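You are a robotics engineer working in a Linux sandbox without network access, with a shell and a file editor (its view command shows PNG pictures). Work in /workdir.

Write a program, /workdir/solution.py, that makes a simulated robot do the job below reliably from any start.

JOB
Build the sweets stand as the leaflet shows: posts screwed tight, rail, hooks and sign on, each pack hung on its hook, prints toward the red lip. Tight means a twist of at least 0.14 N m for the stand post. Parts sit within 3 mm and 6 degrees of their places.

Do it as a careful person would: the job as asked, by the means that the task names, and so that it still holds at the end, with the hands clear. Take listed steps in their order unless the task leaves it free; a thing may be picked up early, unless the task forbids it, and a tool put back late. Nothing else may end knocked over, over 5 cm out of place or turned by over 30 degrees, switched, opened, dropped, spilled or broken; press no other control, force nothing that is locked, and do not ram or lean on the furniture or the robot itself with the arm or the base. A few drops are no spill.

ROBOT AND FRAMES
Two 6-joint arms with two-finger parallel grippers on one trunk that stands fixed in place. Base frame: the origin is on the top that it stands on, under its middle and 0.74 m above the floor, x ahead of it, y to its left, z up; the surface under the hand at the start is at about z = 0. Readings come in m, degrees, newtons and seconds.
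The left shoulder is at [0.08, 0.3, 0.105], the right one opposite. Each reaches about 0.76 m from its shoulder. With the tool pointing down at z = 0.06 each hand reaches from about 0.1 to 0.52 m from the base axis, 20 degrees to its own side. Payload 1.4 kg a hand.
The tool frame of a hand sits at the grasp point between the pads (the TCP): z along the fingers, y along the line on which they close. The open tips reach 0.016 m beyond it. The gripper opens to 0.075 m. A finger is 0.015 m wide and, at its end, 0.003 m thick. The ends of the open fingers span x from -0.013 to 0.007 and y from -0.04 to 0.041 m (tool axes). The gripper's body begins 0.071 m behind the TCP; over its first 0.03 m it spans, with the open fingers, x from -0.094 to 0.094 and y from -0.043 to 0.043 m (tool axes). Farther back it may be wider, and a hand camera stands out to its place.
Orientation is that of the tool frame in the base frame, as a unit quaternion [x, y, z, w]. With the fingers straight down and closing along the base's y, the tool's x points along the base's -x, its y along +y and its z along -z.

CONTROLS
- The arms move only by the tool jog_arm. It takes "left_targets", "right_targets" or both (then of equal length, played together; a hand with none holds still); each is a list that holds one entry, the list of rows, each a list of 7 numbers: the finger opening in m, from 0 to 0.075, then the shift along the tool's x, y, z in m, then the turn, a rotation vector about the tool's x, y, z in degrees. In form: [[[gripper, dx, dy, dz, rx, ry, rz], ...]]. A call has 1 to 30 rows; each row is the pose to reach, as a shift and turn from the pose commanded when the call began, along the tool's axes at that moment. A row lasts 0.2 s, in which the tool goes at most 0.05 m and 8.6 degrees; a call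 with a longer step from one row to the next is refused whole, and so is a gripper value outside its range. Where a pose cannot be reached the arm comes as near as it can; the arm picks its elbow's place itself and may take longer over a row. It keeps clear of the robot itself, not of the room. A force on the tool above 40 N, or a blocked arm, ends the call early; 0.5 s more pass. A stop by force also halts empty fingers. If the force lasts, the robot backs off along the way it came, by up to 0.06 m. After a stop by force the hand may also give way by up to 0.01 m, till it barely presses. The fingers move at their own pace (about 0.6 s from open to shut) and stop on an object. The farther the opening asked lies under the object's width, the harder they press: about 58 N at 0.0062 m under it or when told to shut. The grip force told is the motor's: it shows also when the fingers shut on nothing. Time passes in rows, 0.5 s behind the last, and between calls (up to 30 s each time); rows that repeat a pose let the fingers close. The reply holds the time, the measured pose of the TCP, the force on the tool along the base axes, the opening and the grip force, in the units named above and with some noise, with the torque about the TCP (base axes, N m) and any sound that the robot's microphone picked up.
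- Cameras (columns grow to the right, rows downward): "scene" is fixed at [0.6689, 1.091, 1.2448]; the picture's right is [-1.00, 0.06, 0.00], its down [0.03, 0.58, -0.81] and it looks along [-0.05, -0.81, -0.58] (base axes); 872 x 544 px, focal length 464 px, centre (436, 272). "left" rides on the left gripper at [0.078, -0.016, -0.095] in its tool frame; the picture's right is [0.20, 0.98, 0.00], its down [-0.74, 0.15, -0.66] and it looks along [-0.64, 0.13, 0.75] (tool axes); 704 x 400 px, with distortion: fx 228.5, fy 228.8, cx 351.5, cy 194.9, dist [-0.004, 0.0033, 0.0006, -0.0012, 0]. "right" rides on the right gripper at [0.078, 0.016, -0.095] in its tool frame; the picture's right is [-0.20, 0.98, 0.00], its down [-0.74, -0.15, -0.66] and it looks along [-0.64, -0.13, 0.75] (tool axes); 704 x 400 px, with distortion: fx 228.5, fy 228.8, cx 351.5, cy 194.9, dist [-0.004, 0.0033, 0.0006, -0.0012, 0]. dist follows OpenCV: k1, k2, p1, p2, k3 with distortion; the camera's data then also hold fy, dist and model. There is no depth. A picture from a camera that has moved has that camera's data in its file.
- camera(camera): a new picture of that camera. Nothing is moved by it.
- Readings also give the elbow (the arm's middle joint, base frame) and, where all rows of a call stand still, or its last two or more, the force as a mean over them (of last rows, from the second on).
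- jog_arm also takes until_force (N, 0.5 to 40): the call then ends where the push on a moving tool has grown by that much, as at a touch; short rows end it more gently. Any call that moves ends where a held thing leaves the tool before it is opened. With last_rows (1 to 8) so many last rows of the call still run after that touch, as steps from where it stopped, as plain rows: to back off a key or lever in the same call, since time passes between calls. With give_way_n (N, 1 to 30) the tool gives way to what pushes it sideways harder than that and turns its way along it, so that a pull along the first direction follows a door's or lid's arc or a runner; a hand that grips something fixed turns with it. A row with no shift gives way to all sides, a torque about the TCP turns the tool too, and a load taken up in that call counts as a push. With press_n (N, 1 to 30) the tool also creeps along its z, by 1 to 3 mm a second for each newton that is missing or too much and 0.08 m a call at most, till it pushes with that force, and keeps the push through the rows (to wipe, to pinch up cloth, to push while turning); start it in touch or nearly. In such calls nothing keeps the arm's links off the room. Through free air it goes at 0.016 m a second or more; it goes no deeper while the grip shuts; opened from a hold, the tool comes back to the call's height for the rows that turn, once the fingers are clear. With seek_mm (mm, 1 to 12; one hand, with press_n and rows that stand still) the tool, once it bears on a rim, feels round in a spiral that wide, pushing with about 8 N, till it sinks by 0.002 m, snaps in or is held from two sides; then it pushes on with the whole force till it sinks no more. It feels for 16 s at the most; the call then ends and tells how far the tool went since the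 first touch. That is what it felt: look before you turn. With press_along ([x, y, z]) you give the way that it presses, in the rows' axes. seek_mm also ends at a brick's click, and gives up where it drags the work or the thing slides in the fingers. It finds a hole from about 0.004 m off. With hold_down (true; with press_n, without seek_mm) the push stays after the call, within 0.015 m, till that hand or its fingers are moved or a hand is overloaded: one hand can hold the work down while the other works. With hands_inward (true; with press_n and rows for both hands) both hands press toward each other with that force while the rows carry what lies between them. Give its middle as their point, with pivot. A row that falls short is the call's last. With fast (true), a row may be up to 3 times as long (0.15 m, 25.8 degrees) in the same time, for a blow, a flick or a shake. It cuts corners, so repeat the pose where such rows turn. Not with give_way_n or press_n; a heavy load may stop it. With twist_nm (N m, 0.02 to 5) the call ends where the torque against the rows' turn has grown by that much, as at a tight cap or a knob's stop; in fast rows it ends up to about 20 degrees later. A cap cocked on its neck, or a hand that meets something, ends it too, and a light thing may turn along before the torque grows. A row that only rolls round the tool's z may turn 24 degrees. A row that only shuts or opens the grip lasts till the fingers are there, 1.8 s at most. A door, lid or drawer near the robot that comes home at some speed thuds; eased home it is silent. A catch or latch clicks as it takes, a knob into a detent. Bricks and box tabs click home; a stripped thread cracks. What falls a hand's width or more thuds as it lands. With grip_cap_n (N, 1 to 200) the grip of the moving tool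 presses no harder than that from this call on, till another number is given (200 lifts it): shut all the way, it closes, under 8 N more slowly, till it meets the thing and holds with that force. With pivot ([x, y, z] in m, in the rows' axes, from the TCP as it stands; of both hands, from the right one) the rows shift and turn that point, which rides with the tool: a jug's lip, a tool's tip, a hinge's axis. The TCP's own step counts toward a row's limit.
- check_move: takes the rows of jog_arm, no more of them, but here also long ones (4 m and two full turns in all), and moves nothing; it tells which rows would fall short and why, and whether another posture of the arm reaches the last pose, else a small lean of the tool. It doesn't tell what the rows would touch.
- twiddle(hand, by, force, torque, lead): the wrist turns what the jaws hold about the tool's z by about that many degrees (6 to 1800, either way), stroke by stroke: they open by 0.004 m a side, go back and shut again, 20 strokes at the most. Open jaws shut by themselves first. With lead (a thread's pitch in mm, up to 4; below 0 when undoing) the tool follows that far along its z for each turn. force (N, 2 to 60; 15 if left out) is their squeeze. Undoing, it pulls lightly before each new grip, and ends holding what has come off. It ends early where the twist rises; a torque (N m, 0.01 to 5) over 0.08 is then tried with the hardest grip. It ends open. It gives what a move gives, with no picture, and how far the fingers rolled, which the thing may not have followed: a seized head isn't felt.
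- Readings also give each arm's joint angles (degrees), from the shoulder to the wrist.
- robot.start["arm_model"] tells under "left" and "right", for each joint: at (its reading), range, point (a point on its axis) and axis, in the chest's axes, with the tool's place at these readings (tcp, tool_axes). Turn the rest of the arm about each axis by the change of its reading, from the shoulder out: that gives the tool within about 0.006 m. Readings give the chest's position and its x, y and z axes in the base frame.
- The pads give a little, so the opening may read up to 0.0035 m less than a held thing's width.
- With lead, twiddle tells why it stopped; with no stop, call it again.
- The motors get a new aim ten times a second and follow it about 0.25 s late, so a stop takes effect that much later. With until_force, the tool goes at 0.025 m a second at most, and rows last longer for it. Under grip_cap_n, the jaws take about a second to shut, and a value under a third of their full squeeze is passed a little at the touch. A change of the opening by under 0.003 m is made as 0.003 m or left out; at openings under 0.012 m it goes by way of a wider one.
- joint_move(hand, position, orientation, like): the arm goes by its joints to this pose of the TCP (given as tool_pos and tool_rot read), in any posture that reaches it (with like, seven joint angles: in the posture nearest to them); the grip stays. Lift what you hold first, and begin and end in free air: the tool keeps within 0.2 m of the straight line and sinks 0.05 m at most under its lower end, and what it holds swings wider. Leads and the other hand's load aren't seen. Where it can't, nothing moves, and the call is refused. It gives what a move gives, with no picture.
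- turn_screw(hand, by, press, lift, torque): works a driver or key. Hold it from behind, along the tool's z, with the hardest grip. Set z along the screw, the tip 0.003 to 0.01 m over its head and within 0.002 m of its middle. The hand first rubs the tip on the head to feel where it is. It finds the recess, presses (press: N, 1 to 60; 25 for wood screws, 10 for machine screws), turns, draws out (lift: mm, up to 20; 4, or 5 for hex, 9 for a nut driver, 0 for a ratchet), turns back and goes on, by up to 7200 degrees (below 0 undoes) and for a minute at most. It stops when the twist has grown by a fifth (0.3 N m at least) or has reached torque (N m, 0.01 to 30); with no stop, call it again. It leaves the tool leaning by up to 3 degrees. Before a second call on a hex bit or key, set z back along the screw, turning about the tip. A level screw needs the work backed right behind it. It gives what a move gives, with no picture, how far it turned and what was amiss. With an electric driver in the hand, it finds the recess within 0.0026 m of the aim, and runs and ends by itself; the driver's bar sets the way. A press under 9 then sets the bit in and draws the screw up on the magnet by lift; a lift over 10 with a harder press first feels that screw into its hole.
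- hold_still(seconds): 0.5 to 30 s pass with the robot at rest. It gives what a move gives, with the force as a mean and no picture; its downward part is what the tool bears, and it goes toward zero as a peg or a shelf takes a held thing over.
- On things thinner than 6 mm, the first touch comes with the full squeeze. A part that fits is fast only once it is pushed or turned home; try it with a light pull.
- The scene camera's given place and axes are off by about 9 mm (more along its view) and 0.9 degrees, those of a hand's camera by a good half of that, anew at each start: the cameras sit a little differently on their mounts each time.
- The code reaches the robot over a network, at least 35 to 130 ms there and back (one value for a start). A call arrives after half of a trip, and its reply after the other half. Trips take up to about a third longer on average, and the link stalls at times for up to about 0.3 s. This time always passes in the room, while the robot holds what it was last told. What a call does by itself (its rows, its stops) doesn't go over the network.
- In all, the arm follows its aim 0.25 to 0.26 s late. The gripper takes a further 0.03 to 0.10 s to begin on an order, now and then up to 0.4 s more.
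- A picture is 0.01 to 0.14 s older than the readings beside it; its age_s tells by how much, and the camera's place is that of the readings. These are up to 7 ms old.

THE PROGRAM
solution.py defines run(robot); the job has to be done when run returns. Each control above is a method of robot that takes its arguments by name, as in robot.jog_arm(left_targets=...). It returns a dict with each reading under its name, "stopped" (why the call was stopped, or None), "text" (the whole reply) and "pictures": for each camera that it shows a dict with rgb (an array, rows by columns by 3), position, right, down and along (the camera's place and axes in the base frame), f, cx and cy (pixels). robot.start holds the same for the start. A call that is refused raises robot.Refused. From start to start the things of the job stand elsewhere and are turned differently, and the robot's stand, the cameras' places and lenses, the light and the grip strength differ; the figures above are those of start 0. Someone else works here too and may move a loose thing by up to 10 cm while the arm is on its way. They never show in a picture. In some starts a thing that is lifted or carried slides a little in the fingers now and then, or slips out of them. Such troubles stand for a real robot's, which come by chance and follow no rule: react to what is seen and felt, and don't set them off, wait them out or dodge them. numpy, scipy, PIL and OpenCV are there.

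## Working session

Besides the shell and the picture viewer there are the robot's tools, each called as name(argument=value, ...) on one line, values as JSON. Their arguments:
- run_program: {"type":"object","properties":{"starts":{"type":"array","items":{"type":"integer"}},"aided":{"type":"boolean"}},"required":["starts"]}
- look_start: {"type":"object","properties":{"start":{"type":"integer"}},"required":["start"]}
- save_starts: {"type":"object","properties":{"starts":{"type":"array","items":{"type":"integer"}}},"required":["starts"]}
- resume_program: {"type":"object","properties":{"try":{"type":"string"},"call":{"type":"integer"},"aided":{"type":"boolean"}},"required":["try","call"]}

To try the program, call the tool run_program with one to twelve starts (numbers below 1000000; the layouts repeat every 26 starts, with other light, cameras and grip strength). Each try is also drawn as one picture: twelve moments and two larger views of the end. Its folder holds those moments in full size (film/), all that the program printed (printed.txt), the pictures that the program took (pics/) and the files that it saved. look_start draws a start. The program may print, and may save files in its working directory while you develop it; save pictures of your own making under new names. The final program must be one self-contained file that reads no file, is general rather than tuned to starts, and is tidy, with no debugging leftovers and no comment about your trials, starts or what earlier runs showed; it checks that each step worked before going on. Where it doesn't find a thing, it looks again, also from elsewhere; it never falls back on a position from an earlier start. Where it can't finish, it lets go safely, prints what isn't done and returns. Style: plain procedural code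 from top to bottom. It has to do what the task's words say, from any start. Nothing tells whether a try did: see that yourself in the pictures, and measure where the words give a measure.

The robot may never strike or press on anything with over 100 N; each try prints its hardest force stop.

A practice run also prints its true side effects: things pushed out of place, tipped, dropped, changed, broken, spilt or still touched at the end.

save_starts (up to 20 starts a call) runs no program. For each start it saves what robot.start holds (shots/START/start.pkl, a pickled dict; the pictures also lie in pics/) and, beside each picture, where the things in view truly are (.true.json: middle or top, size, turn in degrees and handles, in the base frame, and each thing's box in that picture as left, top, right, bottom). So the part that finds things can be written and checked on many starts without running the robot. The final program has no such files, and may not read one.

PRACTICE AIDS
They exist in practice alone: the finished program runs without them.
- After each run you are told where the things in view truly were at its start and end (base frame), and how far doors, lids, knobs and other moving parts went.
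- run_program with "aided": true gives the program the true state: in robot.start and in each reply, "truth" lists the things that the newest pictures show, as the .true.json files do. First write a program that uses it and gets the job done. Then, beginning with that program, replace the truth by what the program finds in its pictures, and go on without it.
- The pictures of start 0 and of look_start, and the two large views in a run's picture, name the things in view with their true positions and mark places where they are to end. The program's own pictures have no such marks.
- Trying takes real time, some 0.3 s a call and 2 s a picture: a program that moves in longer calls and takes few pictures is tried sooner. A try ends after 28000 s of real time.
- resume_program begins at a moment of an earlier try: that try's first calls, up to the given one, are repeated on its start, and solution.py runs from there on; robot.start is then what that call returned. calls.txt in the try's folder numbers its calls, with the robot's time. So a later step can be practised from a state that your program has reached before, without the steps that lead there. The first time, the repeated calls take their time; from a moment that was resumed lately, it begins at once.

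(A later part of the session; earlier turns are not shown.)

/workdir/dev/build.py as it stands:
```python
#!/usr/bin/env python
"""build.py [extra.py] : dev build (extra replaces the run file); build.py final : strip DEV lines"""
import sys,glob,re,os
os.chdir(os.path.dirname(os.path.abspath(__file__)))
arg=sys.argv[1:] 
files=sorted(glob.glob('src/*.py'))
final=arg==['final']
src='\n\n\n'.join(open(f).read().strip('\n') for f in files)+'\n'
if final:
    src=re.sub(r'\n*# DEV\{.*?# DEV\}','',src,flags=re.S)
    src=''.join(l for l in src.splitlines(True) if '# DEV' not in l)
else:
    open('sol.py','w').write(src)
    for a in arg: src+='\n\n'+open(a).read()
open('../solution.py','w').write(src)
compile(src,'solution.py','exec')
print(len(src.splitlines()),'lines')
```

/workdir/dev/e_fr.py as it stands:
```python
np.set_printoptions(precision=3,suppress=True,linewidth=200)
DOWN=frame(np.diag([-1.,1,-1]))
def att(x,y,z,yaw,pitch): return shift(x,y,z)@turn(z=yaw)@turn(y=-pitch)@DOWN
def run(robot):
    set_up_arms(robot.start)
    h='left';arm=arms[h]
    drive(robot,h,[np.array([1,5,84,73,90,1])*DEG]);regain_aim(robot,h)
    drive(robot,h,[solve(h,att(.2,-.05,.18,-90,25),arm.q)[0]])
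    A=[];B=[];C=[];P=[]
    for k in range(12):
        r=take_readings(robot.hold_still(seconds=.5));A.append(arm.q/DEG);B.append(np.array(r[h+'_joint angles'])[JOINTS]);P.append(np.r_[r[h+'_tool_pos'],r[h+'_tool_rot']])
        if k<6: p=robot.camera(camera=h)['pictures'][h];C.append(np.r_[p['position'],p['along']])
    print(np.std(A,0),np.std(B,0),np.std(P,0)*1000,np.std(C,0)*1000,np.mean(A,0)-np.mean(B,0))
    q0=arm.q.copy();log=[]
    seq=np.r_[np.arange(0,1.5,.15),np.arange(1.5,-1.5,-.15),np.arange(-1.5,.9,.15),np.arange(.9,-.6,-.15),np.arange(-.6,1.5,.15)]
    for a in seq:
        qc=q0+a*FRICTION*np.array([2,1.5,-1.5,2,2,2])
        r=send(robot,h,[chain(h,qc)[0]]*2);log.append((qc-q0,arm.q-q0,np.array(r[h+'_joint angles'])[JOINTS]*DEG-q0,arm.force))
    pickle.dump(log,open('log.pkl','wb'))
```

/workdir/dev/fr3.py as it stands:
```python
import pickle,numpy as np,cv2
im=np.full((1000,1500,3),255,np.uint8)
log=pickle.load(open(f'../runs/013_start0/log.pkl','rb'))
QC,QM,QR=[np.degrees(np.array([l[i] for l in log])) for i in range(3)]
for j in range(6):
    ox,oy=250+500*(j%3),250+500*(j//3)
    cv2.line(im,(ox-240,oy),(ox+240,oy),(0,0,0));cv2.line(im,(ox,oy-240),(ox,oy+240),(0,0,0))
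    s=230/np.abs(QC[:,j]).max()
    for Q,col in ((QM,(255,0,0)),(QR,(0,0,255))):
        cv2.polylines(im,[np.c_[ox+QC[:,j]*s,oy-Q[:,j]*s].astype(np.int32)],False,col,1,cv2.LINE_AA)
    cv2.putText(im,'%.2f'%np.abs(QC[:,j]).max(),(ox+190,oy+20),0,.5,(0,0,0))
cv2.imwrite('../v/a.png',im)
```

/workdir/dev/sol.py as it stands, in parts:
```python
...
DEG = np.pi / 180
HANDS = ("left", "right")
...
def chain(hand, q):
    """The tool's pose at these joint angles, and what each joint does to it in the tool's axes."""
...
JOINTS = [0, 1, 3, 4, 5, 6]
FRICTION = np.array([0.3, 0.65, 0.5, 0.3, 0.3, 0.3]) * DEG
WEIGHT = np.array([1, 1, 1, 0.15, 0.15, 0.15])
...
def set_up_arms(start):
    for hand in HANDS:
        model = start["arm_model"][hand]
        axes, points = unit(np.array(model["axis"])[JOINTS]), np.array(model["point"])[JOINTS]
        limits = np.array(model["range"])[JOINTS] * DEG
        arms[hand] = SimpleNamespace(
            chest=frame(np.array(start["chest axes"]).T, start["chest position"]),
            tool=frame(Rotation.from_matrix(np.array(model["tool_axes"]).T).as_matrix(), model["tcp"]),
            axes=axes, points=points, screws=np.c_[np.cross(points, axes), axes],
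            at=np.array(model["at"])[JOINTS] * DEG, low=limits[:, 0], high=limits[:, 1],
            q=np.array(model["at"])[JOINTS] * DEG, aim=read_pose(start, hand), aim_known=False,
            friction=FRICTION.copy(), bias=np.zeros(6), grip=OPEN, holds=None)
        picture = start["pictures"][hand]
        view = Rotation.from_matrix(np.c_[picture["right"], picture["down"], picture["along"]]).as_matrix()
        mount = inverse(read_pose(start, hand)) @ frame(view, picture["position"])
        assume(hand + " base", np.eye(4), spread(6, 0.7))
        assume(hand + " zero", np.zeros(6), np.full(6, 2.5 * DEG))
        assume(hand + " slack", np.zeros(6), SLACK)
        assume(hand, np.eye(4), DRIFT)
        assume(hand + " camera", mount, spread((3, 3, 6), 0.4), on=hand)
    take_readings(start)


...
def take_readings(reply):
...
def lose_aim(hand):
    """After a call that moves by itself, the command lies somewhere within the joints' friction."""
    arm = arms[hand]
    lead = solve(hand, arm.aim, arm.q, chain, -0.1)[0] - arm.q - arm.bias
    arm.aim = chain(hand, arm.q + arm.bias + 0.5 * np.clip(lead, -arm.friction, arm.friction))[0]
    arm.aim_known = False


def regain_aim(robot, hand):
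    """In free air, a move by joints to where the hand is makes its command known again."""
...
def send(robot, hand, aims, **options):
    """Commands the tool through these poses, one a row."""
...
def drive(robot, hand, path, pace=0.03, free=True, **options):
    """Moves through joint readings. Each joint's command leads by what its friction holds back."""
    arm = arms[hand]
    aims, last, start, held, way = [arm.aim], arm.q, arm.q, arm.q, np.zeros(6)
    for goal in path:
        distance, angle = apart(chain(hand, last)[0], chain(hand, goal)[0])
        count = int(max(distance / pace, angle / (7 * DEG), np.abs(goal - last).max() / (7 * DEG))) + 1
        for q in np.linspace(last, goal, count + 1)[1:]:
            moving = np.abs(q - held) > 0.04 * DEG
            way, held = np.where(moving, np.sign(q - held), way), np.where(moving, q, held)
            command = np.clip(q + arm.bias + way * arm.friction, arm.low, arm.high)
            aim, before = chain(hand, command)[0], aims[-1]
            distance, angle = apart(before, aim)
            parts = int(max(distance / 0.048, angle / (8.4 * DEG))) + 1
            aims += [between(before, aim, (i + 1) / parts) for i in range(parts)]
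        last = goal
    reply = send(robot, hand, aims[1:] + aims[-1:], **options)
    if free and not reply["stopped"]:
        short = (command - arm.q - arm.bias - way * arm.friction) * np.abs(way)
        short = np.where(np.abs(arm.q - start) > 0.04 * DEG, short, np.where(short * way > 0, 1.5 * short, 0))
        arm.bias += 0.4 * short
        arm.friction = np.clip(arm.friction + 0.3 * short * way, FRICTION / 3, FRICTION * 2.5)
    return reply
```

View /workdir/v/a.png

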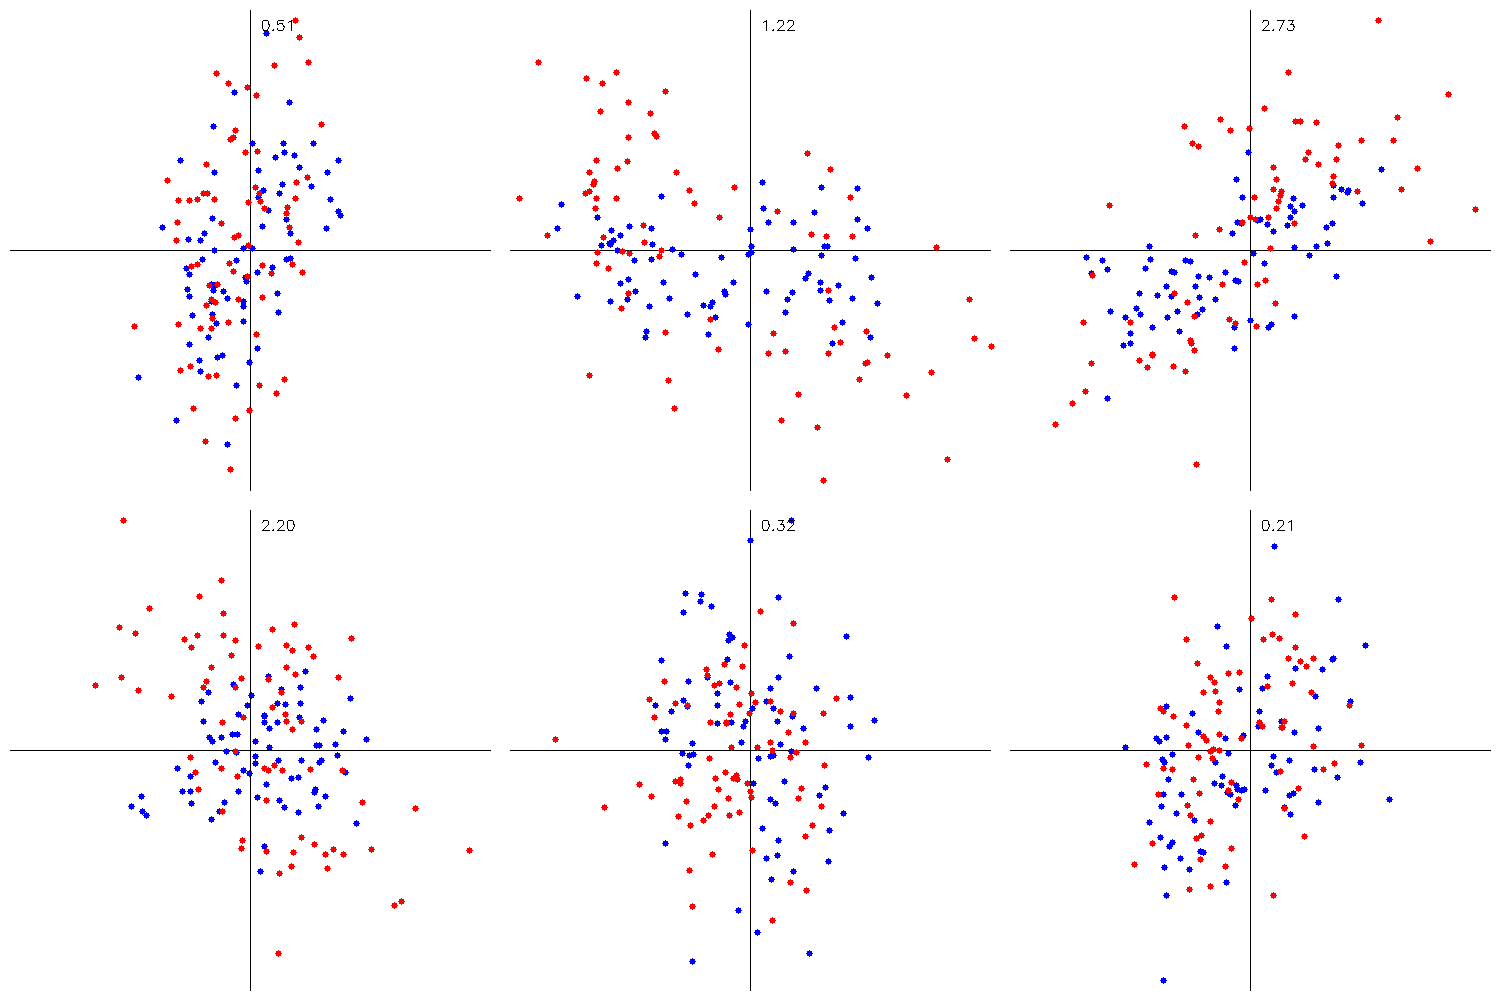

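```bash
cd /workdir/dev; python - <<'E'
import pickle,numpy as np
np.set_printoptions(precision=2,suppress=True,linewidth=200,floatmode='fixed',sign=' ')
log=pickle.load(open(f'../runs/013_start0/log.pkl','rb'))
QC,QM,QR=[np.degrees(np.array([l[i] for l in log])) for i in range(3)]
for k in range(0,48): print(k,QC[k],(QR[k]-QR[0]).round(1),log[k][3])
E
tail -5 ../runs/013_start0/calls.txt | cut -c1-200
```

```text
0 [ 0.00  0.00  0.00  0.00  0.00  0.00] [ 0.00  0.00  0.00  0.00  0.00  0.00] [-1.10  2.50 -1.50]
1 [ 0.09  0.15 -0.11  0.09  0.09  0.09] [ 0.00  0.00  0.00  0.00  0.00  0.00] [-0.70  0.30 -1.10]
2 [ 0.18  0.29 -0.22  0.18  0.18  0.18] [ 0.10  0.00  0.00 -0.10  0.00  0.00] [ 0.10  0.50  0.50]
3 [ 0.27  0.44 -0.34  0.27  0.27  0.27] [ 0.10  0.20 -0.20  0.20  0.10  0.00] [-0.90  1.90 -1.90]
4 [ 0.36  0.59 -0.45  0.36  0.36  0.36] [ 0.20  0.20 -0.10  0.20  0.10  0.00] [-0.40  3.50 -1.80]
5 [ 0.45  0.73 -0.56  0.45  0.45  0.45] [ 0.20  0.20 -0.10  0.20  0.20  0.00] [-0.70  2.10 -0.20]
6 [ 0.54  0.88 -0.67  0.54  0.54  0.54] [ 0.40  0.30 -0.10  0.20  0.50  0.50] [-0.90  3.00 -0.90]
7 [ 0.63  1.02 -0.79  0.63  0.63  0.63] [ 0.50  0.60 -0.30  0.20  0.50  0.50] [-1.60  3.60 -2.40]
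8 [ 0.72  1.17 -0.90  0.72  0.72  0.72] [ 0.50  0.60 -0.30  0.20  0.50  0.50] [-1.10  4.00 -2.60]
9 [ 0.81  1.32 -1.01  0.81  0.81  0.81] [ 0.60  1.00 -0.70  0.50  0.50  0.50] [-1.50  3.60 -3.40]
10 [ 0.90  1.46 -1.13  0.90  0.90  0.90] [ 0.70  0.90 -0.70  0.50  0.50  0.50] [-0.50  2.50 -1.80]
11 [ 0.81  1.32 -1.01  0.81  0.81  0.81] [ 0.70  0.90 -0.70  0.50  0.50  0.50] [-1.20  2.70 -2.20]
12 [ 0.72  1.17 -0.90  0.72  0.72  0.72] [ 0.70  0.90 -0.70  0.50  0.50  0.50] [-0.70  2.60 -2.20]
13 [ 0.63  1.02 -0.79  0.63  0.63  0.63] [ 0.60  0.90 -0.80  0.50  0.50  0.50] [ 0.20 -0.30  1.00]
14 [ 0.54  0.88 -0.67  0.54  0.54  0.54] [ 0.50  0.90 -0.80  0.50  0.50  0.50] [ 0.00  0.20 -1.00]
15 [ 0.45  0.73 -0.56  0.45  0.45  0.45] [ 0.50  0.90 -0.80  0.50  0.50  0.50] [-0.70  0.70 -0.50]
16 [ 0.36  0.59 -0.45  0.36  0.36  0.36] [ 0.40  0.90 -0.60  0.30  0.30  0.50] [ 0.90 -2.20  0.80]
17 [ 0.27  0.44 -0.34  0.27  0.27  0.27] [ 0.40  0.90 -0.60  0.30  0.30  0.50] [ 1.40 -3.00  0.90]
18 [ 0.18  0.29 -0.22  0.18  0.18  0.18] [ 0.40  0.90 -0.60  0.30  0.30  0.50] [ 0.60 -1.50  0.30]
19 [ 0.09  0.15 -0.11  0.09  0.09  0.09] [ 0.30  0.90 -0.60  0.30  0.30  0.40] [ 0.00 -2.60  1.30]
20 [ 0.00  0.00  0.00  0.00  0.00  0.00] [ 0.30  0.90 -0.60  0.30  0.30  0.40] [ 1.90 -2.50  1.30]
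21 [-0.09 -0.15  0.11 -0.09 -0.09 -0.09] [ 0.10  0.30  0.10 -0.10  0.00  0.40] [ 0.70 -2.70  1.40]
22 [-0.18 -0.29  0.22 -0.18 -0.18 -0.18] [-0.10  0.30  0.00 -0.10  0.00  0.30] [ 0.80 -1.60  1.10]
23 [-0.27 -0.44  0.34 -0.27 -0.27 -0.27] [-0.10  0.30  0.00 -0.10  0.00  0.30] [ 1.00 -2.50  0.40]
24 [-0.36 -0.58  0.45 -0.36 -0.36 -0.36] [-0.20 -0.10  0.60 -0.70  0.00 -0.10] [ 0.00 -2.50  1.60]
25 [-0.45 -0.73  0.56 -0.45 -0.45 -0.45] [-0.30 -0.10  0.60 -0.60 -0.10 -0.20] [ 0.20 -1.60 -0.50]
26 [-0.54 -0.88  0.67 -0.54 -0.54 -0.54] [-0.30 -0.10  0.60 -0.60 -0.10 -0.20] [ 0.30 -1.20 -0.40]
27 [-0.63 -1.02  0.79 -0.63 -0.63 -0.63] [-0.50 -0.20  0.60 -0.70 -0.50 -0.50] [ 0.40 -3.00  1.80]
28 [-0.72 -1.17  0.90 -0.72 -0.72 -0.72] [-0.60 -0.20  0.60 -0.70 -0.60 -0.60] [ 1.00 -2.70  0.80]
29 [-0.81 -1.32  1.01 -0.81 -0.81 -0.81] [-0.60 -0.20  0.60 -0.70 -0.60 -0.60] [ 0.80 -0.50  0.20]
30 [-0.90 -1.46  1.13 -0.90 -0.90 -0.90] [-0.90 -0.70  0.90 -0.90 -0.80 -0.60] [ 1.30 -2.30  2.30]
31 [-0.81 -1.32  1.01 -0.81 -0.81 -0.81] [-0.80 -0.80  1.20 -1.00 -0.80 -0.60] [ 0.10  0.50 -1.80]
32 [-0.72 -1.17  0.90 -0.72 -0.72 -0.72] [-0.80 -0.80  1.20 -1.00 -0.80 -0.60] [-0.30 -1.50  1.20]
33 [-0.63 -1.02  0.79 -0.63 -0.63 -0.63] [-0.80 -0.80  1.20 -1.10 -0.80 -0.60] [ 0.30 -3.20  2.00]
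34 [-0.54 -0.88  0.67 -0.54 -0.54 -0.54] [-0.70 -0.80  1.20 -0.80 -0.70 -0.50] [-0.20  1.50 -0.70]
35 [-0.45 -0.73  0.56 -0.45 -0.45 -0.45] [-0.60 -0.80  1.20 -0.80 -0.70 -0.50] [ 0.30  0.10 -1.70]
36 [-0.36 -0.59  0.45 -0.36 -0.36 -0.36] [-0.60 -0.80  1.20 -0.80 -0.70 -0.50] [-0.60  1.90 -0.80]
37 [-0.27 -0.44  0.34 -0.27 -0.27 -0.27] [-0.60 -0.80  1.00 -0.70 -0.70 -0.50] [-1.20  3.00 -2.00]
38 [-0.18 -0.29  0.22 -0.18 -0.18 -0.18] [-0.60 -0.80  1.00 -0.70 -0.70 -0.50] [-1.10  3.00 -1.00]
39 [-0.09 -0.15  0.11 -0.09 -0.09 -0.09] [-0.30 -0.50  0.40 -0.30 -0.50 -0.50] [-2.00  4.00 -1.80]
40 [ 0.00 -0.00  0.00  0.00  0.00  0.00] [-0.30 -0.50  0.40 -0.30 -0.50 -0.50] [ 0.30  0.70  0.10]
41 [ 0.09  0.15 -0.11  0.09  0.09  0.09] [ 0.00 -0.40  0.40 -0.30 -0.20  0.00] [-1.20  2.70 -1.60]
42 [ 0.18  0.29 -0.22  0.18  0.18  0.18] [ 0.00 -0.20  0.30 -0.30 -0.10  0.00] [-0.80  3.30 -2.80]
43 [ 0.27  0.44 -0.34  0.27  0.27  0.27] [ 0.00 -0.20  0.30 -0.30 -0.10  0.00] [ 0.30  2.30 -1.60]
44 [ 0.36  0.58 -0.45  0.36  0.36  0.36] [ 0.10  0.10  0.20 -0.20  0.00  0.00] [-1.90  2.70 -2.70]
45 [ 0.45  0.73 -0.56  0.45  0.45  0.45] [ 0.10  0.10  0.20 -0.20  0.00  0.00] [-1.10  2.70 -2.30]
46 [ 0.54  0.88 -0.67  0.54  0.54  0.54] [ 0.40  0.20  0.10  0.00  0.30  0.40] [-0.70  2.60 -1.50]
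47 [ 0.45  0.73 -0.56  0.45  0.45  0.45] [ 0.40  0.20  0.10  0.00  0.30  0.40] [-1.70  2.50 -2.30]
88 87.2 s jog_arm
89 88.2 s jog_arm
90 89.2 s jog_arm
91 90.2 s jog_arm
92 91.2 s jog_arm
```

```bash
cd /workdir/dev; python - <<'E'
s=open('e_fr.py').read()
s=s.replace("r=send(robot,h,[chain(h,qc)[0]]*2)","qb=qc.copy();qb[1]-=.6*DEG*(1 if qc[1]>arm.q[1] else -1)\n        r=send(robot,h,[chain(h,qb)[0]]+[chain(h,qc)[0]]*2)").replace("range(12)","range(2)")
open('e_fr.py','w').write(s)
E
./build.py e_fr.py; sed -i 's/013_/014_/' fr3.py
```

```text
334 lines
```

run_program(starts=[0], aided=true)

```text
start 0: the program ran to its end; ended at 94 s after 78 calls; force stops 0; side effects: none; picture: runs/014_start0/film.png
truly, at the start (base frame, m): hook rail middle [0.325, -0.034, 0.016], turned 89.0 degrees; header sign middle [0.4, -0.034, 0.037], turned 91.0 degrees; display hook middle [0.362, 0.211, 0.028], turned 90.0 degrees; haw flakes pack middle [0.27, -0.279, 0.056], turned 94.0 degrees; display hook middle [0.362, 0.266, 0.028], turned 90.0 degrees; mint drops pack middle [0.355, -0.369, 0.056], turned 87.0 degrees; display hook middle [0.277, 0.211, 0.028], turned 90.0 degrees; ginger candy pack middle [0.27, -0.369, 0.056], turned 92.0 degrees; display hook middle [0.277, 0.266, 0.028], turned 90.0 degrees; plum candy pack middle [0.355, -0.279, 0.056], turned 85.0 degrees; stand post middle [0.17, -0.279, 0.072], turned 91.0 degrees; stand post middle [0.17, 0.211, 0.072], turned 90.0 degrees; hook block middle [0.293, 0.238, 0.017], turned 90.0 degrees; spice box middle [0.355, 0.517, 0.035], turned 87.0 degrees; sesame paste jar middle [0.235, 0.52, 0.033], turned 94.0 degrees; sweets stand board middle [0.285, -0.034, 0.004],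 turned 90.0 degrees
truly, at the end (base frame, m): hook rail middle [0.325, -0.034, 0.016], turned 89.0 degrees; header sign middle [0.4, -0.034, 0.037], turned 91.0 degrees; display hook middle [0.362, 0.211, 0.028], turned 90.0 degrees; haw flakes pack middle [0.27, -0.279, 0.056], turned 94.0 degrees; display hook middle [0.362, 0.266, 0.028], turned 90.0 degrees; mint drops pack middle [0.355, -0.369, 0.056], turned 87.0 degrees; display hook middle [0.277, 0.211, 0.028], turned 90.0 degrees; ginger candy pack middle [0.27, -0.369, 0.056], turned 92.0 degrees; display hook middle [0.277, 0.266, 0.028], turned 90.0 degrees; plum candy pack middle [0.355, -0.279, 0.056], turned 85.0 degrees; stand post middle [0.17, -0.279, 0.072], turned 91.0 degrees; stand post middle [0.17, 0.211, 0.072], turned 90.0 degrees; stand foot middle [0.225, -0.034, 0.019], turned 90.0 degrees; sweets stand board middle [0.285, -0.034, 0.004], turned 90.0 degrees; hook block middle [0.293, 0.238, 0.017], turned 90.0 degrees; sweet box leaflet middle [-0.176, -0.254, 0.145], turned 90.0 degrees
[0. 0. 0. 0. 0. 0.] [0. 0. 0. 0. 0. 0.] [0. 0. 0. 0. 0. 0. 0.] [0. 0. 0. 0. 0. 0.] [-0.07  -0.019 -0.07   0.071 -0.026 -0.063]
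```

```bash
cd /workdir/dev; python fr3.py; python -c "
import cv2;cv2.imwrite('../v/a.png',cv2.resize(cv2.imread('../v/a.png'),None,fx=.7,fy=.7,interpolation=cv2.INTER_AREA))"
```

```text
(no output)
```

View /workdir/v/a.png

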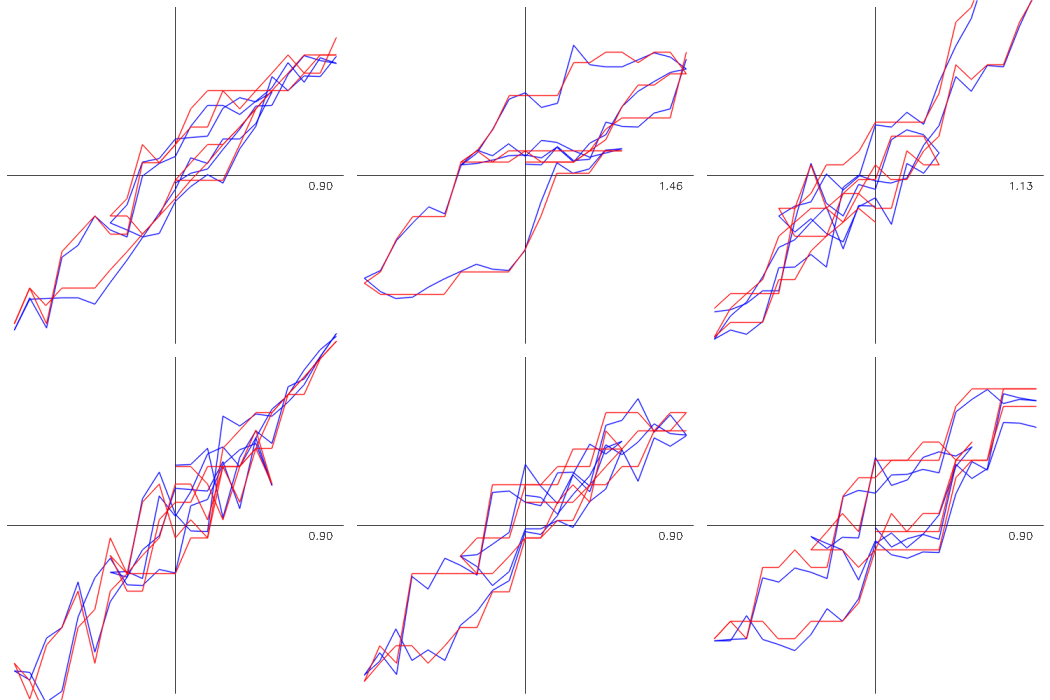

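```bash
cd /workdir/dev; python - <<'E'
s=open('src/40_arms.py').read()
s=s.replace("FRICTION = np.array([0.3, 0.65, 0.5, 0.3, 0.3, 0.3]) * DEG","FRICTION = np.array([0.2, 0.62, 0.35, 0.2, 0.2, 0.25]) * DEG")
s=s.replace("friction=FRICTION.copy(), ","").replace("arm.friction = np.clip(arm.friction + 0.3 * short * way, FRICTION / 3, FRICTION * 2.5)\n","@@").replace("        @@","").replace("arm.friction","FRICTION")
s=s.replace("arm.bias += 0.4 * short","arm.bias += 0.3 * short").replace("1.5 * short","short")
open('src/40_arms.py','w').write(s)
E
cat > e_survey.py <<'E'
SURVEY=np.array([[1,5,84,73,90,1],[16,-11,98,86,91,16],[54,3,83,84,98,38],[42,8,80,84,81,-47],[43,2,88,86,90,-92],[24,-7,99,86,70,-66],[5,-5,95,80,90,-85]])*DEG
def run(robot):
    set_up_arms(robot.start);out=[]
    for h in HANDS:
        for k,q in enumerate(SURVEY):
            r=drive(robot,h,[q]);
            if k==0: regain_aim(robot,h);r=take_readings(robot.hold_still(seconds=.5))
            c=robot.camera(camera=h);r.pop('text');out.append((h,r,c['pictures'][h]))
        drive(robot,h,[SURVEY[0]])
    pickle.dump(({k:v for k,v in robot.start.items()},out),open('views.pkl','wb'))
E
./build.py e_survey.py
```

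```text
323 lines
```

run_program(starts=[1,2,4,5,6,7,8,9], aided=true)

```text
start 1: the program ran to its end; ended at 41 s after 34 calls; force stops 0; side effects: none; picture: runs/015_start1/film.png
truly, at the start (base frame, m): hook rail middle [0.325, -0.034, 0.016], turned 89.0 degrees; header sign middle [0.4, -0.034, 0.037], turned 91.0 degrees; display hook middle [0.362, 0.211, 0.028], turned 90.0 degrees; haw flakes pack middle [0.27, -0.279, 0.056], turned 94.0 degrees; display hook middle [0.362, 0.266, 0.028], turned 90.0 degrees; mint drops pack middle [0.355, -0.369, 0.056], turned 87.0 degrees; display hook middle [0.277, 0.211, 0.028], turned 90.0 degrees; ginger candy pack middle [0.27, -0.369, 0.056], turned 92.0 degrees; display hook middle [0.277, 0.266, 0.028], turned 90.0 degrees; plum candy pack middle [0.355, -0.279, 0.056], turned 85.0 degrees; stand post middle [0.17, -0.279, 0.072], turned 90.0 degrees; stand post middle [0.17, 0.211, 0.072], turned 90.0 degrees; hook block middle [0.293, 0.238, 0.017], turned 90.0 degrees; spice box middle [0.355, 0.517, 0.035], turned 87.0 degrees; sesame paste jar middle [0.235, 0.52, 0.033], turned 94.0 degrees; sweets stand board middle [0.285, -0.034, 0.004], turned 90.0 degrees
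truly, at the end (base frame, m): hook rail middle [0.325, -0.034, 0.016], turned 89.0 degrees; header sign middle [0.4, -0.034, 0.037], turned 91.0 degrees; display hook middle [0.362, 0.211, 0.028], turned 90.0 degrees; haw flakes pack middle [0.27, -0.279, 0.056], turned 94.0 degrees; display hook middle [0.362, 0.266, 0.028], turned 90.0 degrees; mint drops pack middle [0.355, -0.369, 0.056], turned 87.0 degrees; display hook middle [0.277, 0.211, 0.028], turned 90.0 degrees; ginger candy pack middle [0.27, -0.369, 0.056], turned 92.0 degrees; display hook middle [0.277, 0.266, 0.028], turned 90.0 degrees; plum candy pack middle [0.355, -0.279, 0.056], turned 85.0 degrees; stand post middle [0.17, -0.279, 0.072], turned 90.0 degrees; stand post middle [0.17, 0.211, 0.072], turned 90.0 degrees; hook block middle [0.293, 0.238, 0.017], turned 90.0 degrees; spice box middle [0.355, 0.517, 0.035], turned 87.0 degrees; sesame paste jar middle [0.235, 0.52, 0.033], turned 94.0 degrees; sweets stand board middle [0.285, -0.034, 0.004], turned 90.0 degrees

start 2: the program ran to its end; ended at 43 s after 34 calls; force stops 0; side effects: none; picture: runs/015_start2/film.png
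truly, at the start (base frame, m): hook rail middle [0.325, -0.034, 0.016], turned 89.0 degrees; header sign middle [0.4, -0.034, 0.037], turned 91.0 degrees; display hook middle [0.362, 0.211, 0.028], turned 90.0 degrees; haw flakes pack middle [0.27, -0.279, 0.056], turned 94.0 degrees; display hook middle [0.362, 0.266, 0.028], turned 90.0 degrees; mint drops pack middle [0.355, -0.369, 0.056], turned 87.0 degrees; ginger candy pack middle [0.27, -0.369, 0.056], turned 92.0 degrees; display hook middle [0.277, 0.266, 0.028], turned 90.0 degrees; plum candy pack middle [0.355, -0.279, 0.056], turned 85.0 degrees; stand post middle [0.17, -0.279, 0.072], turned 89.0 degrees; stand post middle [0.17, 0.211, 0.072], turned 90.0 degrees; hook block middle [0.293, 0.238, 0.017], turned 90.0 degrees; spice box middle [0.355, 0.517, 0.035], turned 87.0 degrees; sesame paste jar middle [0.235, 0.52, 0.033], turned 94.0 degrees; sweets stand board middle [0.285, -0.034, 0.004], turned 90.0 degrees; stand foot middle [0.225, -0.034, 0.019], turned 90.0 degrees
truly, at the end (base frame, m): hook rail middle [0.325, -0.034, 0.016], turned 89.0 degrees; header sign middle [0.4, -0.034, 0.037], turned 91.0 degrees; display hook middle [0.362, 0.211, 0.028], turned 90.0 degrees; haw flakes pack middle [0.27, -0.279, 0.056], turned 94.0 degrees; display hook middle [0.362, 0.266, 0.028], turned 90.0 degrees; mint drops pack middle [0.355, -0.369, 0.056], turned 87.0 degrees; display hook middle [0.277, 0.211, 0.028], turned 90.0 degrees; ginger candy pack middle [0.27, -0.369, 0.056], turned 92.0 degrees; display hook middle [0.277, 0.266, 0.028], turned 90.0 degrees; plum candy pack middle [0.355, -0.279, 0.056], turned 85.0 degrees; stand post middle [0.17, -0.279, 0.072], turned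 89.0 degrees; stand post middle [0.17, 0.211, 0.072], turned 90.0 degrees; hook block middle [0.293, 0.238, 0.017], turned 90.0 degrees; spice box middle [0.355, 0.517, 0.035], turned 87.0 degrees; sesame paste jar middle [0.235, 0.52, 0.033], turned 94.0 degrees; sweets stand board middle [0.285, -0.034, 0.004], turned 90.0 degrees

start 4: the program ran to its end; ended at 43 s after 34 calls; force stops 0; side effects: none; picture: runs/015_start4/film.png
truly, at the start (base frame, m): hook rail middle [0.325, -0.034, 0.016], turned 89.0 degrees; header sign middle [0.4, -0.034, 0.037], turned 91.0 degrees; display hook middle [0.362, 0.211, 0.028], turned 90.0 degrees; haw flakes pack middle [0.27, -0.279, 0.056], turned 94.0 degrees; display hook middle [0.362, 0.266, 0.028], turned 90.0 degrees; mint drops pack middle [0.355, -0.369, 0.056], turned 87.0 degrees; display hook middle [0.277, 0.211, 0.028], turned 90.0 degrees; ginger candy pack middle [0.27, -0.369, 0.056], turned 92.0 degrees; display hook middle [0.277, 0.266, 0.028], turned 90.0 degrees; plum candy pack middle [0.355, -0.279, 0.056], turned 85.0 degrees; stand post middle [0.17, -0.279, 0.072], turned 90.0 degrees; stand post middle [0.17, 0.211, 0.072], turned 90.0 degrees; hook block middle [0.293, 0.238, 0.017], turned 90.0 degrees; spice box middle [0.355, 0.517, 0.035], turned 87.0 degrees; sesame paste jar middle [0.235, 0.52, 0.033], turned 94.0 degrees; sweets stand board middle [0.285, -0.034, 0.004], turned 90.0 degrees
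truly, at the end (base frame, m): hook rail middle [0.325, -0.034, 0.016], turned 89.0 degrees; header sign middle [0.4, -0.034, 0.037], turned 91.0 degrees; display hook middle [0.362, 0.211, 0.028], turned 90.0 degrees; haw flakes pack middle [0.27, -0.279, 0.056], turned 94.0 degrees; display hook middle [0.362, 0.266, 0.028], turned 90.0 degrees; mint drops pack middle [0.355, -0.369, 0.056], turned 87.0 degrees; display hook middle [0.277, 0.211, 0.028], turned 90.0 degrees; ginger candy pack middle [0.27, -0.369, 0.056], turned 92.0 degrees; display hook middle [0.277, 0.266, 0.028], turned 90.0 degrees; plum candy pack middle [0.355, -0.279, 0.056], turned 85.0 degrees; stand post middle [0.17, -0.279, 0.072], turned 90.0 degrees; stand post middle [0.17, 0.211, 0.072], turned 90.0 degrees; hook block middle [0.293, 0.238, 0.017], turned 90.0 degrees; spice box middle [0.355, 0.517, 0.035], turned 87.0 degrees; sesame paste jar middle [0.235, 0.52, 0.033], turned 94.0 degrees; sweets stand board middle [0.285, -0.034, 0.004], turned 90.0 degrees

start 5: the program ran to its end; ended at 43 s after 34 calls; force stops 0; side effects: none; picture: runs/015_start5/film.png
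truly, at the start (base frame, m): hook rail middle [0.325, -0.034, 0.016], turned 89.0 degrees; header sign middle [0.4, -0.034, 0.037], turned 91.0 degrees; display hook middle [0.362, 0.211, 0.028], turned 90.0 degrees; haw flakes pack middle [0.27, -0.279, 0.056], turned 94.0 degrees; display hook middle [0.362, 0.266, 0.028], turned 90.0 degrees; mint drops pack middle [0.355, -0.369, 0.056], turned 87.0 degrees; display hook middle [0.277, 0.211, 0.028], turned 90.0 degrees; ginger candy pack middle [0.27, -0.369, 0.056], turned 92.0 degrees; display hook middle [0.277, 0.266, 0.028], turned 90.0 degrees; plum candy pack middle [0.355, -0.279, 0.056], turned 85.0 degrees; stand post middle [0.17, -0.279, 0.072], turned 89.0 degrees; stand post middle [0.17, 0.211, 0.072], turned 90.0 degrees; hook block middle [0.293, 0.239, 0.017], turned 90.0 degrees; spice box middle [0.355, 0.517, 0.035], turned 87.0 degrees; sesame paste jar middle [0.235, 0.52, 0.033], turned 94.0 degrees; sweets stand board middle [0.285, -0.034, 0.004], turned 90.0 degrees
truly, at the end (base frame, m): hook rail middle [0.325, -0.034, 0.016], turned 89.0 degrees; header sign middle [0.4, -0.034, 0.037], turned 91.0 degrees; display hook middle [0.362, 0.211, 0.028], turned 90.0 degrees; haw flakes pack middle [0.27, -0.279, 0.056], turned 94.0 degrees; display hook middle [0.362, 0.266, 0.028], turned 90.0 degrees; mint drops pack middle [0.355, -0.369, 0.056], turned 87.0 degrees; display hook middle [0.277, 0.211, 0.028], turned 90.0 degrees; ginger candy pack middle [0.27, -0.369, 0.056], turned 92.0 degrees; display hook middle [0.277, 0.266, 0.028], turned 90.0 degrees; plum candy pack middle [0.355, -0.279, 0.056], turned 85.0 degrees; stand post middle [0.17, -0.279, 0.072], turned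 89.0 degrees; stand post middle [0.17, 0.211, 0.072], turned 90.0 degrees; hook block middle [0.293, 0.239, 0.017], turned 90.0 degrees; spice box middle [0.355, 0.517, 0.035], turned 87.0 degrees; sesame paste jar middle [0.235, 0.52, 0.033], turned 94.0 degrees; sweets stand board middle [0.285, -0.034, 0.004], turned 90.0 degrees

start 6: the program ran to its end; ended at 42 s after 34 calls; force stops 0; side effects: none; picture: runs/015_start6/film.png
truly, at the start (base frame, m): hook rail middle [0.325, -0.034, 0.016], turned 89.0 degrees; header sign middle [0.4, -0.034, 0.037], turned 91.0 degrees; display hook middle [0.362, 0.211, 0.028], turned 90.0 degrees; haw flakes pack middle [0.27, -0.279, 0.056], turned 94.0 degrees; display hook middle [0.362, 0.266, 0.028], turned 90.0 degrees; mint drops pack middle [0.355, -0.369, 0.056], turned 87.0 degrees; display hook middle [0.277, 0.211, 0.028], turned 90.0 degrees; ginger candy pack middle [0.27, -0.369, 0.056], turned 92.0 degrees; display hook middle [0.277, 0.266, 0.028], turned 90.0 degrees; plum candy pack middle [0.355, -0.279, 0.056], turned 85.0 degrees; stand post middle [0.17, -0.279, 0.072], turned 90.0 degrees; stand post middle [0.17, 0.211, 0.072], turned 90.0 degrees; hook block middle [0.293, 0.238, 0.017], turned 90.0 degrees; spice box middle [0.355, 0.517, 0.035], turned 87.0 degrees; sesame paste jar middle [0.235, 0.52, 0.033], turned 94.0 degrees; sweets stand board middle [0.285, -0.034, 0.004], turned 90.0 degrees
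truly, at the end (base frame, m): hook rail middle [0.325, -0.034, 0.016], turned 89.0 degrees; header sign middle [0.4, -0.034, 0.037], turned 91.0 degrees; display hook middle [0.362, 0.211, 0.028], turned 90.0 degrees; haw flakes pack middle [0.27, -0.279, 0.056], turned 94.0 degrees; display hook middle [0.362, 0.266, 0.028], turned 90.0 degrees; mint drops pack middle [0.355, -0.369, 0.056], turned 87.0 degrees; display hook middle [0.277, 0.211, 0.028], turned 90.0 degrees; ginger candy pack middle [0.27, -0.369, 0.056], turned 92.0 degrees; display hook middle [0.277, 0.266, 0.028], turned 90.0 degrees; plum candy pack middle [0.355, -0.279, 0.056], turned 85.0 degrees; stand post middle [0.17, -0.279, 0.072], turned 90.0 degrees; stand post middle [0.17, 0.211, 0.072], turned 90.0 degrees; hook block middle [0.293, 0.238, 0.017], turned 90.0 degrees; spice box middle [0.355, 0.517, 0.035], turned 87.0 degrees; sesame paste jar middle [0.235, 0.52, 0.033], turned 94.0 degrees; sweets stand board middle [0.285, -0.034, 0.004], turned 90.0 degrees

start 7: the program ran to its end; ended at 43 s after 34 calls; force stops 0; side effects: none; picture: runs/015_start7/film.png
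truly, at the start (base frame, m): hook rail middle [0.325, -0.034, 0.016], turned 89.0 degrees; header sign middle [0.4, -0.034, 0.037], turned 91.0 degrees; display hook middle [0.362, 0.211, 0.028], turned 90.0 degrees; haw flakes pack middle [0.27, -0.279, 0.056], turned 94.0 degrees; display hook middle [0.362, 0.266, 0.028], turned 90.0 degrees; mint drops pack middle [0.355, -0.369, 0.056], turned 87.0 degrees; display hook middle [0.277, 0.211, 0.028], turned 90.0 degrees; ginger candy pack middle [0.27, -0.369, 0.056], turned 92.0 degrees; display hook middle [0.277, 0.266, 0.028], turned 90.0 degrees; plum candy pack middle [0.355, -0.279, 0.056], turned 85.0 degrees; stand post middle [0.17, -0.279, 0.072], turned 90.0 degrees; stand post middle [0.17, 0.211, 0.072], turned 90.0 degrees; hook block middle [0.293, 0.239, 0.017], turned 90.0 degrees; spice box middle [0.355, 0.517, 0.035], turned 87.0 degrees; sesame paste jar middle [0.235, 0.52, 0.033], turned 94.0 degrees; sweets stand board middle [0.285, -0.034, 0.004], turned 90.0 degrees
truly, at the end (base frame, m): hook rail middle [0.325, -0.034, 0.016], turned 89.0 degrees; header sign middle [0.4, -0.034, 0.037], turned 91.0 degrees; display hook middle [0.362, 0.211, 0.028], turned 90.0 degrees; haw flakes pack middle [0.27, -0.279, 0.056], turned 94.0 degrees; display hook middle [0.362, 0.266, 0.028], turned 90.0 degrees; mint drops pack middle [0.355, -0.369, 0.056], turned 87.0 degrees; display hook middle [0.277, 0.211, 0.028], turned 90.0 degrees; ginger candy pack middle [0.27, -0.369, 0.056], turned 92.0 degrees; display hook middle [0.277, 0.266, 0.028], turned 90.0 degrees; plum candy pack middle [0.355, -0.279, 0.056], turned 85.0 degrees; stand post middle [0.17, -0.279, 0.072], turned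 90.0 degrees; stand post middle [0.17, 0.211, 0.072], turned 90.0 degrees; hook block middle [0.293, 0.239, 0.017], turned 90.0 degrees; spice box middle [0.355, 0.517, 0.035], turned 87.0 degrees; sesame paste jar middle [0.235, 0.52, 0.033], turned 94.0 degrees; sweets stand board middle [0.285, -0.034, 0.004], turned 90.0 degrees

start 8: the program ran to its end; ended at 42 s after 34 calls; force stops 0; side effects: none; picture: runs/015_start8/film.png
truly, at the start (base frame, m): hook rail middle [0.325, -0.034, 0.016], turned 89.0 degrees; header sign middle [0.4, -0.034, 0.037], turned 91.0 degrees; display hook middle [0.362, 0.211, 0.028], turned 90.0 degrees; display hook middle [0.362, 0.266, 0.028], turned 90.0 degrees; mint drops pack middle [0.355, -0.369, 0.056], turned 87.0 degrees; display hook middle [0.277, 0.211, 0.028], turned 90.0 degrees; ginger candy pack middle [0.27, -0.369, 0.056], turned 92.0 degrees; display hook middle [0.277, 0.266, 0.028], turned 90.0 degrees; plum candy pack middle [0.355, -0.279, 0.056], turned 85.0 degrees; stand post middle [0.17, 0.211, 0.072], turned 90.0 degrees; hook block middle [0.293, 0.238, 0.017], turned 90.0 degrees; spice box middle [0.355, 0.517, 0.035], turned 87.0 degrees; sesame paste jar middle [0.235, 0.52, 0.033], turned 94.0 degrees; sweets stand board middle [0.285, -0.034, 0.004], turned 90.0 degrees; stand foot middle [0.225, -0.034, 0.019], turned 90.0 degrees; tea box middle [0.365, 0.62, 0.038], turned 96.0 degrees
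truly, at the end (base frame, m): hook rail middle [0.325, -0.034, 0.016], turned 89.0 degrees; header sign middle [0.4, -0.034, 0.037], turned 91.0 degrees; display hook middle [0.362, 0.211, 0.028], turned 90.0 degrees; haw flakes pack middle [0.27, -0.279, 0.056], turned 94.0 degrees; display hook middle [0.362, 0.266, 0.028], turned 90.0 degrees; mint drops pack middle [0.355, -0.369, 0.056], turned 87.0 degrees; display hook middle [0.277, 0.211, 0.028], turned 90.0 degrees; display hook middle [0.277, 0.266, 0.028], turned 90.0 degrees; plum candy pack middle [0.355, -0.279, 0.056], turned 85.0 degrees; stand post middle [0.17, 0.211, 0.072], turned 90.0 degrees; hook block middle [0.293, 0.238, 0.017], turned 90.0 degrees; spice box middle [0.355, 0.517, 0.035], turned 87.0 degrees; sesame paste jar middle [0.235, 0.52, 0.033], turned 94.0 degrees; sweets stand board middle [0.285, -0.034, 0.004], turned 90.0 degrees; stand foot middle [0.225, -0.034, 0.019], turned 90.0 degrees; tea box middle [0.365, 0.62, 0.038], turned 96.0 degrees

start 9: the program ran to its end; ended at 43 s after 34 calls; force stops 0; side effects: none; picture: runs/015_start9/film.png
truly, at the start (base frame, m): hook rail middle [0.325, -0.034, 0.016], turned 89.0 degrees; header sign middle [0.4, -0.034, 0.037], turned 91.0 degrees; display hook middle [0.362, 0.211, 0.028], turned 90.0 degrees; haw flakes pack middle [0.27, -0.279, 0.056], turned 94.0 degrees; display hook middle [0.362, 0.266, 0.028], turned 90.0 degrees; mint drops pack middle [0.355, -0.369, 0.056], turned 87.0 degrees; display hook middle [0.277, 0.211, 0.028], turned 90.0 degrees; ginger candy pack middle [0.27, -0.369, 0.056], turned 92.0 degrees; display hook middle [0.277, 0.266, 0.028], turned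 90.0 degrees; plum candy pack middle [0.355, -0.279, 0.056], turned 85.0 degrees; stand post middle [0.17, -0.279, 0.072], turned 91.0 degrees; stand post middle [0.17, 0.211, 0.072], turned 90.0 degrees; hook block middle [0.293, 0.238, 0.017], turned 90.0 degrees; spice box middle [0.355, 0.517, 0.035], turned 87.0 degrees; sesame paste jar middle [0.235, 0.52, 0.033], turned 94.0 degrees; sweets stand board middle [0.285, -0.034, 0.004], turned 90.0 degrees
truly, at the end (base frame, m): hook rail middle [0.325, -0.034, 0.016], turned 89.0 degrees; header sign middle [0.4, -0.034, 0.037], turned 91.0 degrees; display hook middle [0.362, 0.211, 0.028], turned 90.0 degrees; haw flakes pack middle [0.27, -0.279, 0.056], turned 94.0 degrees; display hook middle [0.362, 0.266, 0.028], turned 90.0 degrees; mint drops pack middle [0.355, -0.369, 0.056], turned 87.0 degrees; display hook middle [0.277, 0.211, 0.028], turned 90.0 degrees; ginger candy pack middle [0.27, -0.369, 0.056], turned 92.0 degrees; display hook middle [0.277, 0.266, 0.028], turned 90.0 degrees; plum candy pack middle [0.355, -0.279, 0.056], turned 85.0 degrees; stand post middle [0.17, -0.279, 0.072], turned 91.0 degrees; stand post middle [0.17, 0.211, 0.072], turned 90.0 degrees; hook block middle [0.293, 0.238, 0.017], turned 90.0 degrees; spice box middle [0.355, 0.517, 0.035], turned 87.0 degrees; sesame paste jar middle [0.235, 0.52, 0.033], turned 94.0 degrees; sweets stand board middle [0.285, -0.034, 0.004], turned 90.0 degrees
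```

```bash
cd /workdir/dev; python - <<'E'
import pickle,cv2,numpy as np
st,V=pickle.load(open('../runs/015_start1/views.pkl','rb'))
ims=[cv2.resize(p['rgb'][::-1,::-1,::-1],None,fx=.68,fy=.68,interpolation=cv2.INTER_AREA) for h,r,p in V]
ims+=[np.zeros_like(ims[0])]*2
ims=ims[:7]+ims[-1:]+ims[7:15]
cv2.imwrite('../v/a.png',np.vstack([np.hstack(ims[i:i+4]) for i in range(0,16,4)]))
rows=[]
for s in (2,4,5,6,7,8,9):
    st,V=pickle.load(open(f'../runs/015_start{s}/views.pkl','rb'))
    rows.append(np.hstack([cv2.resize(V[k][2]['rgb'][::-1,::-1,::-1],None,fx=.55,fy=.55,interpolation=cv2.INTER_AREA) for k in (1,3,8,10)]))
cv2.imwrite('../v/b.png',np.vstack(rows))
E
```

```text
(no output)
```

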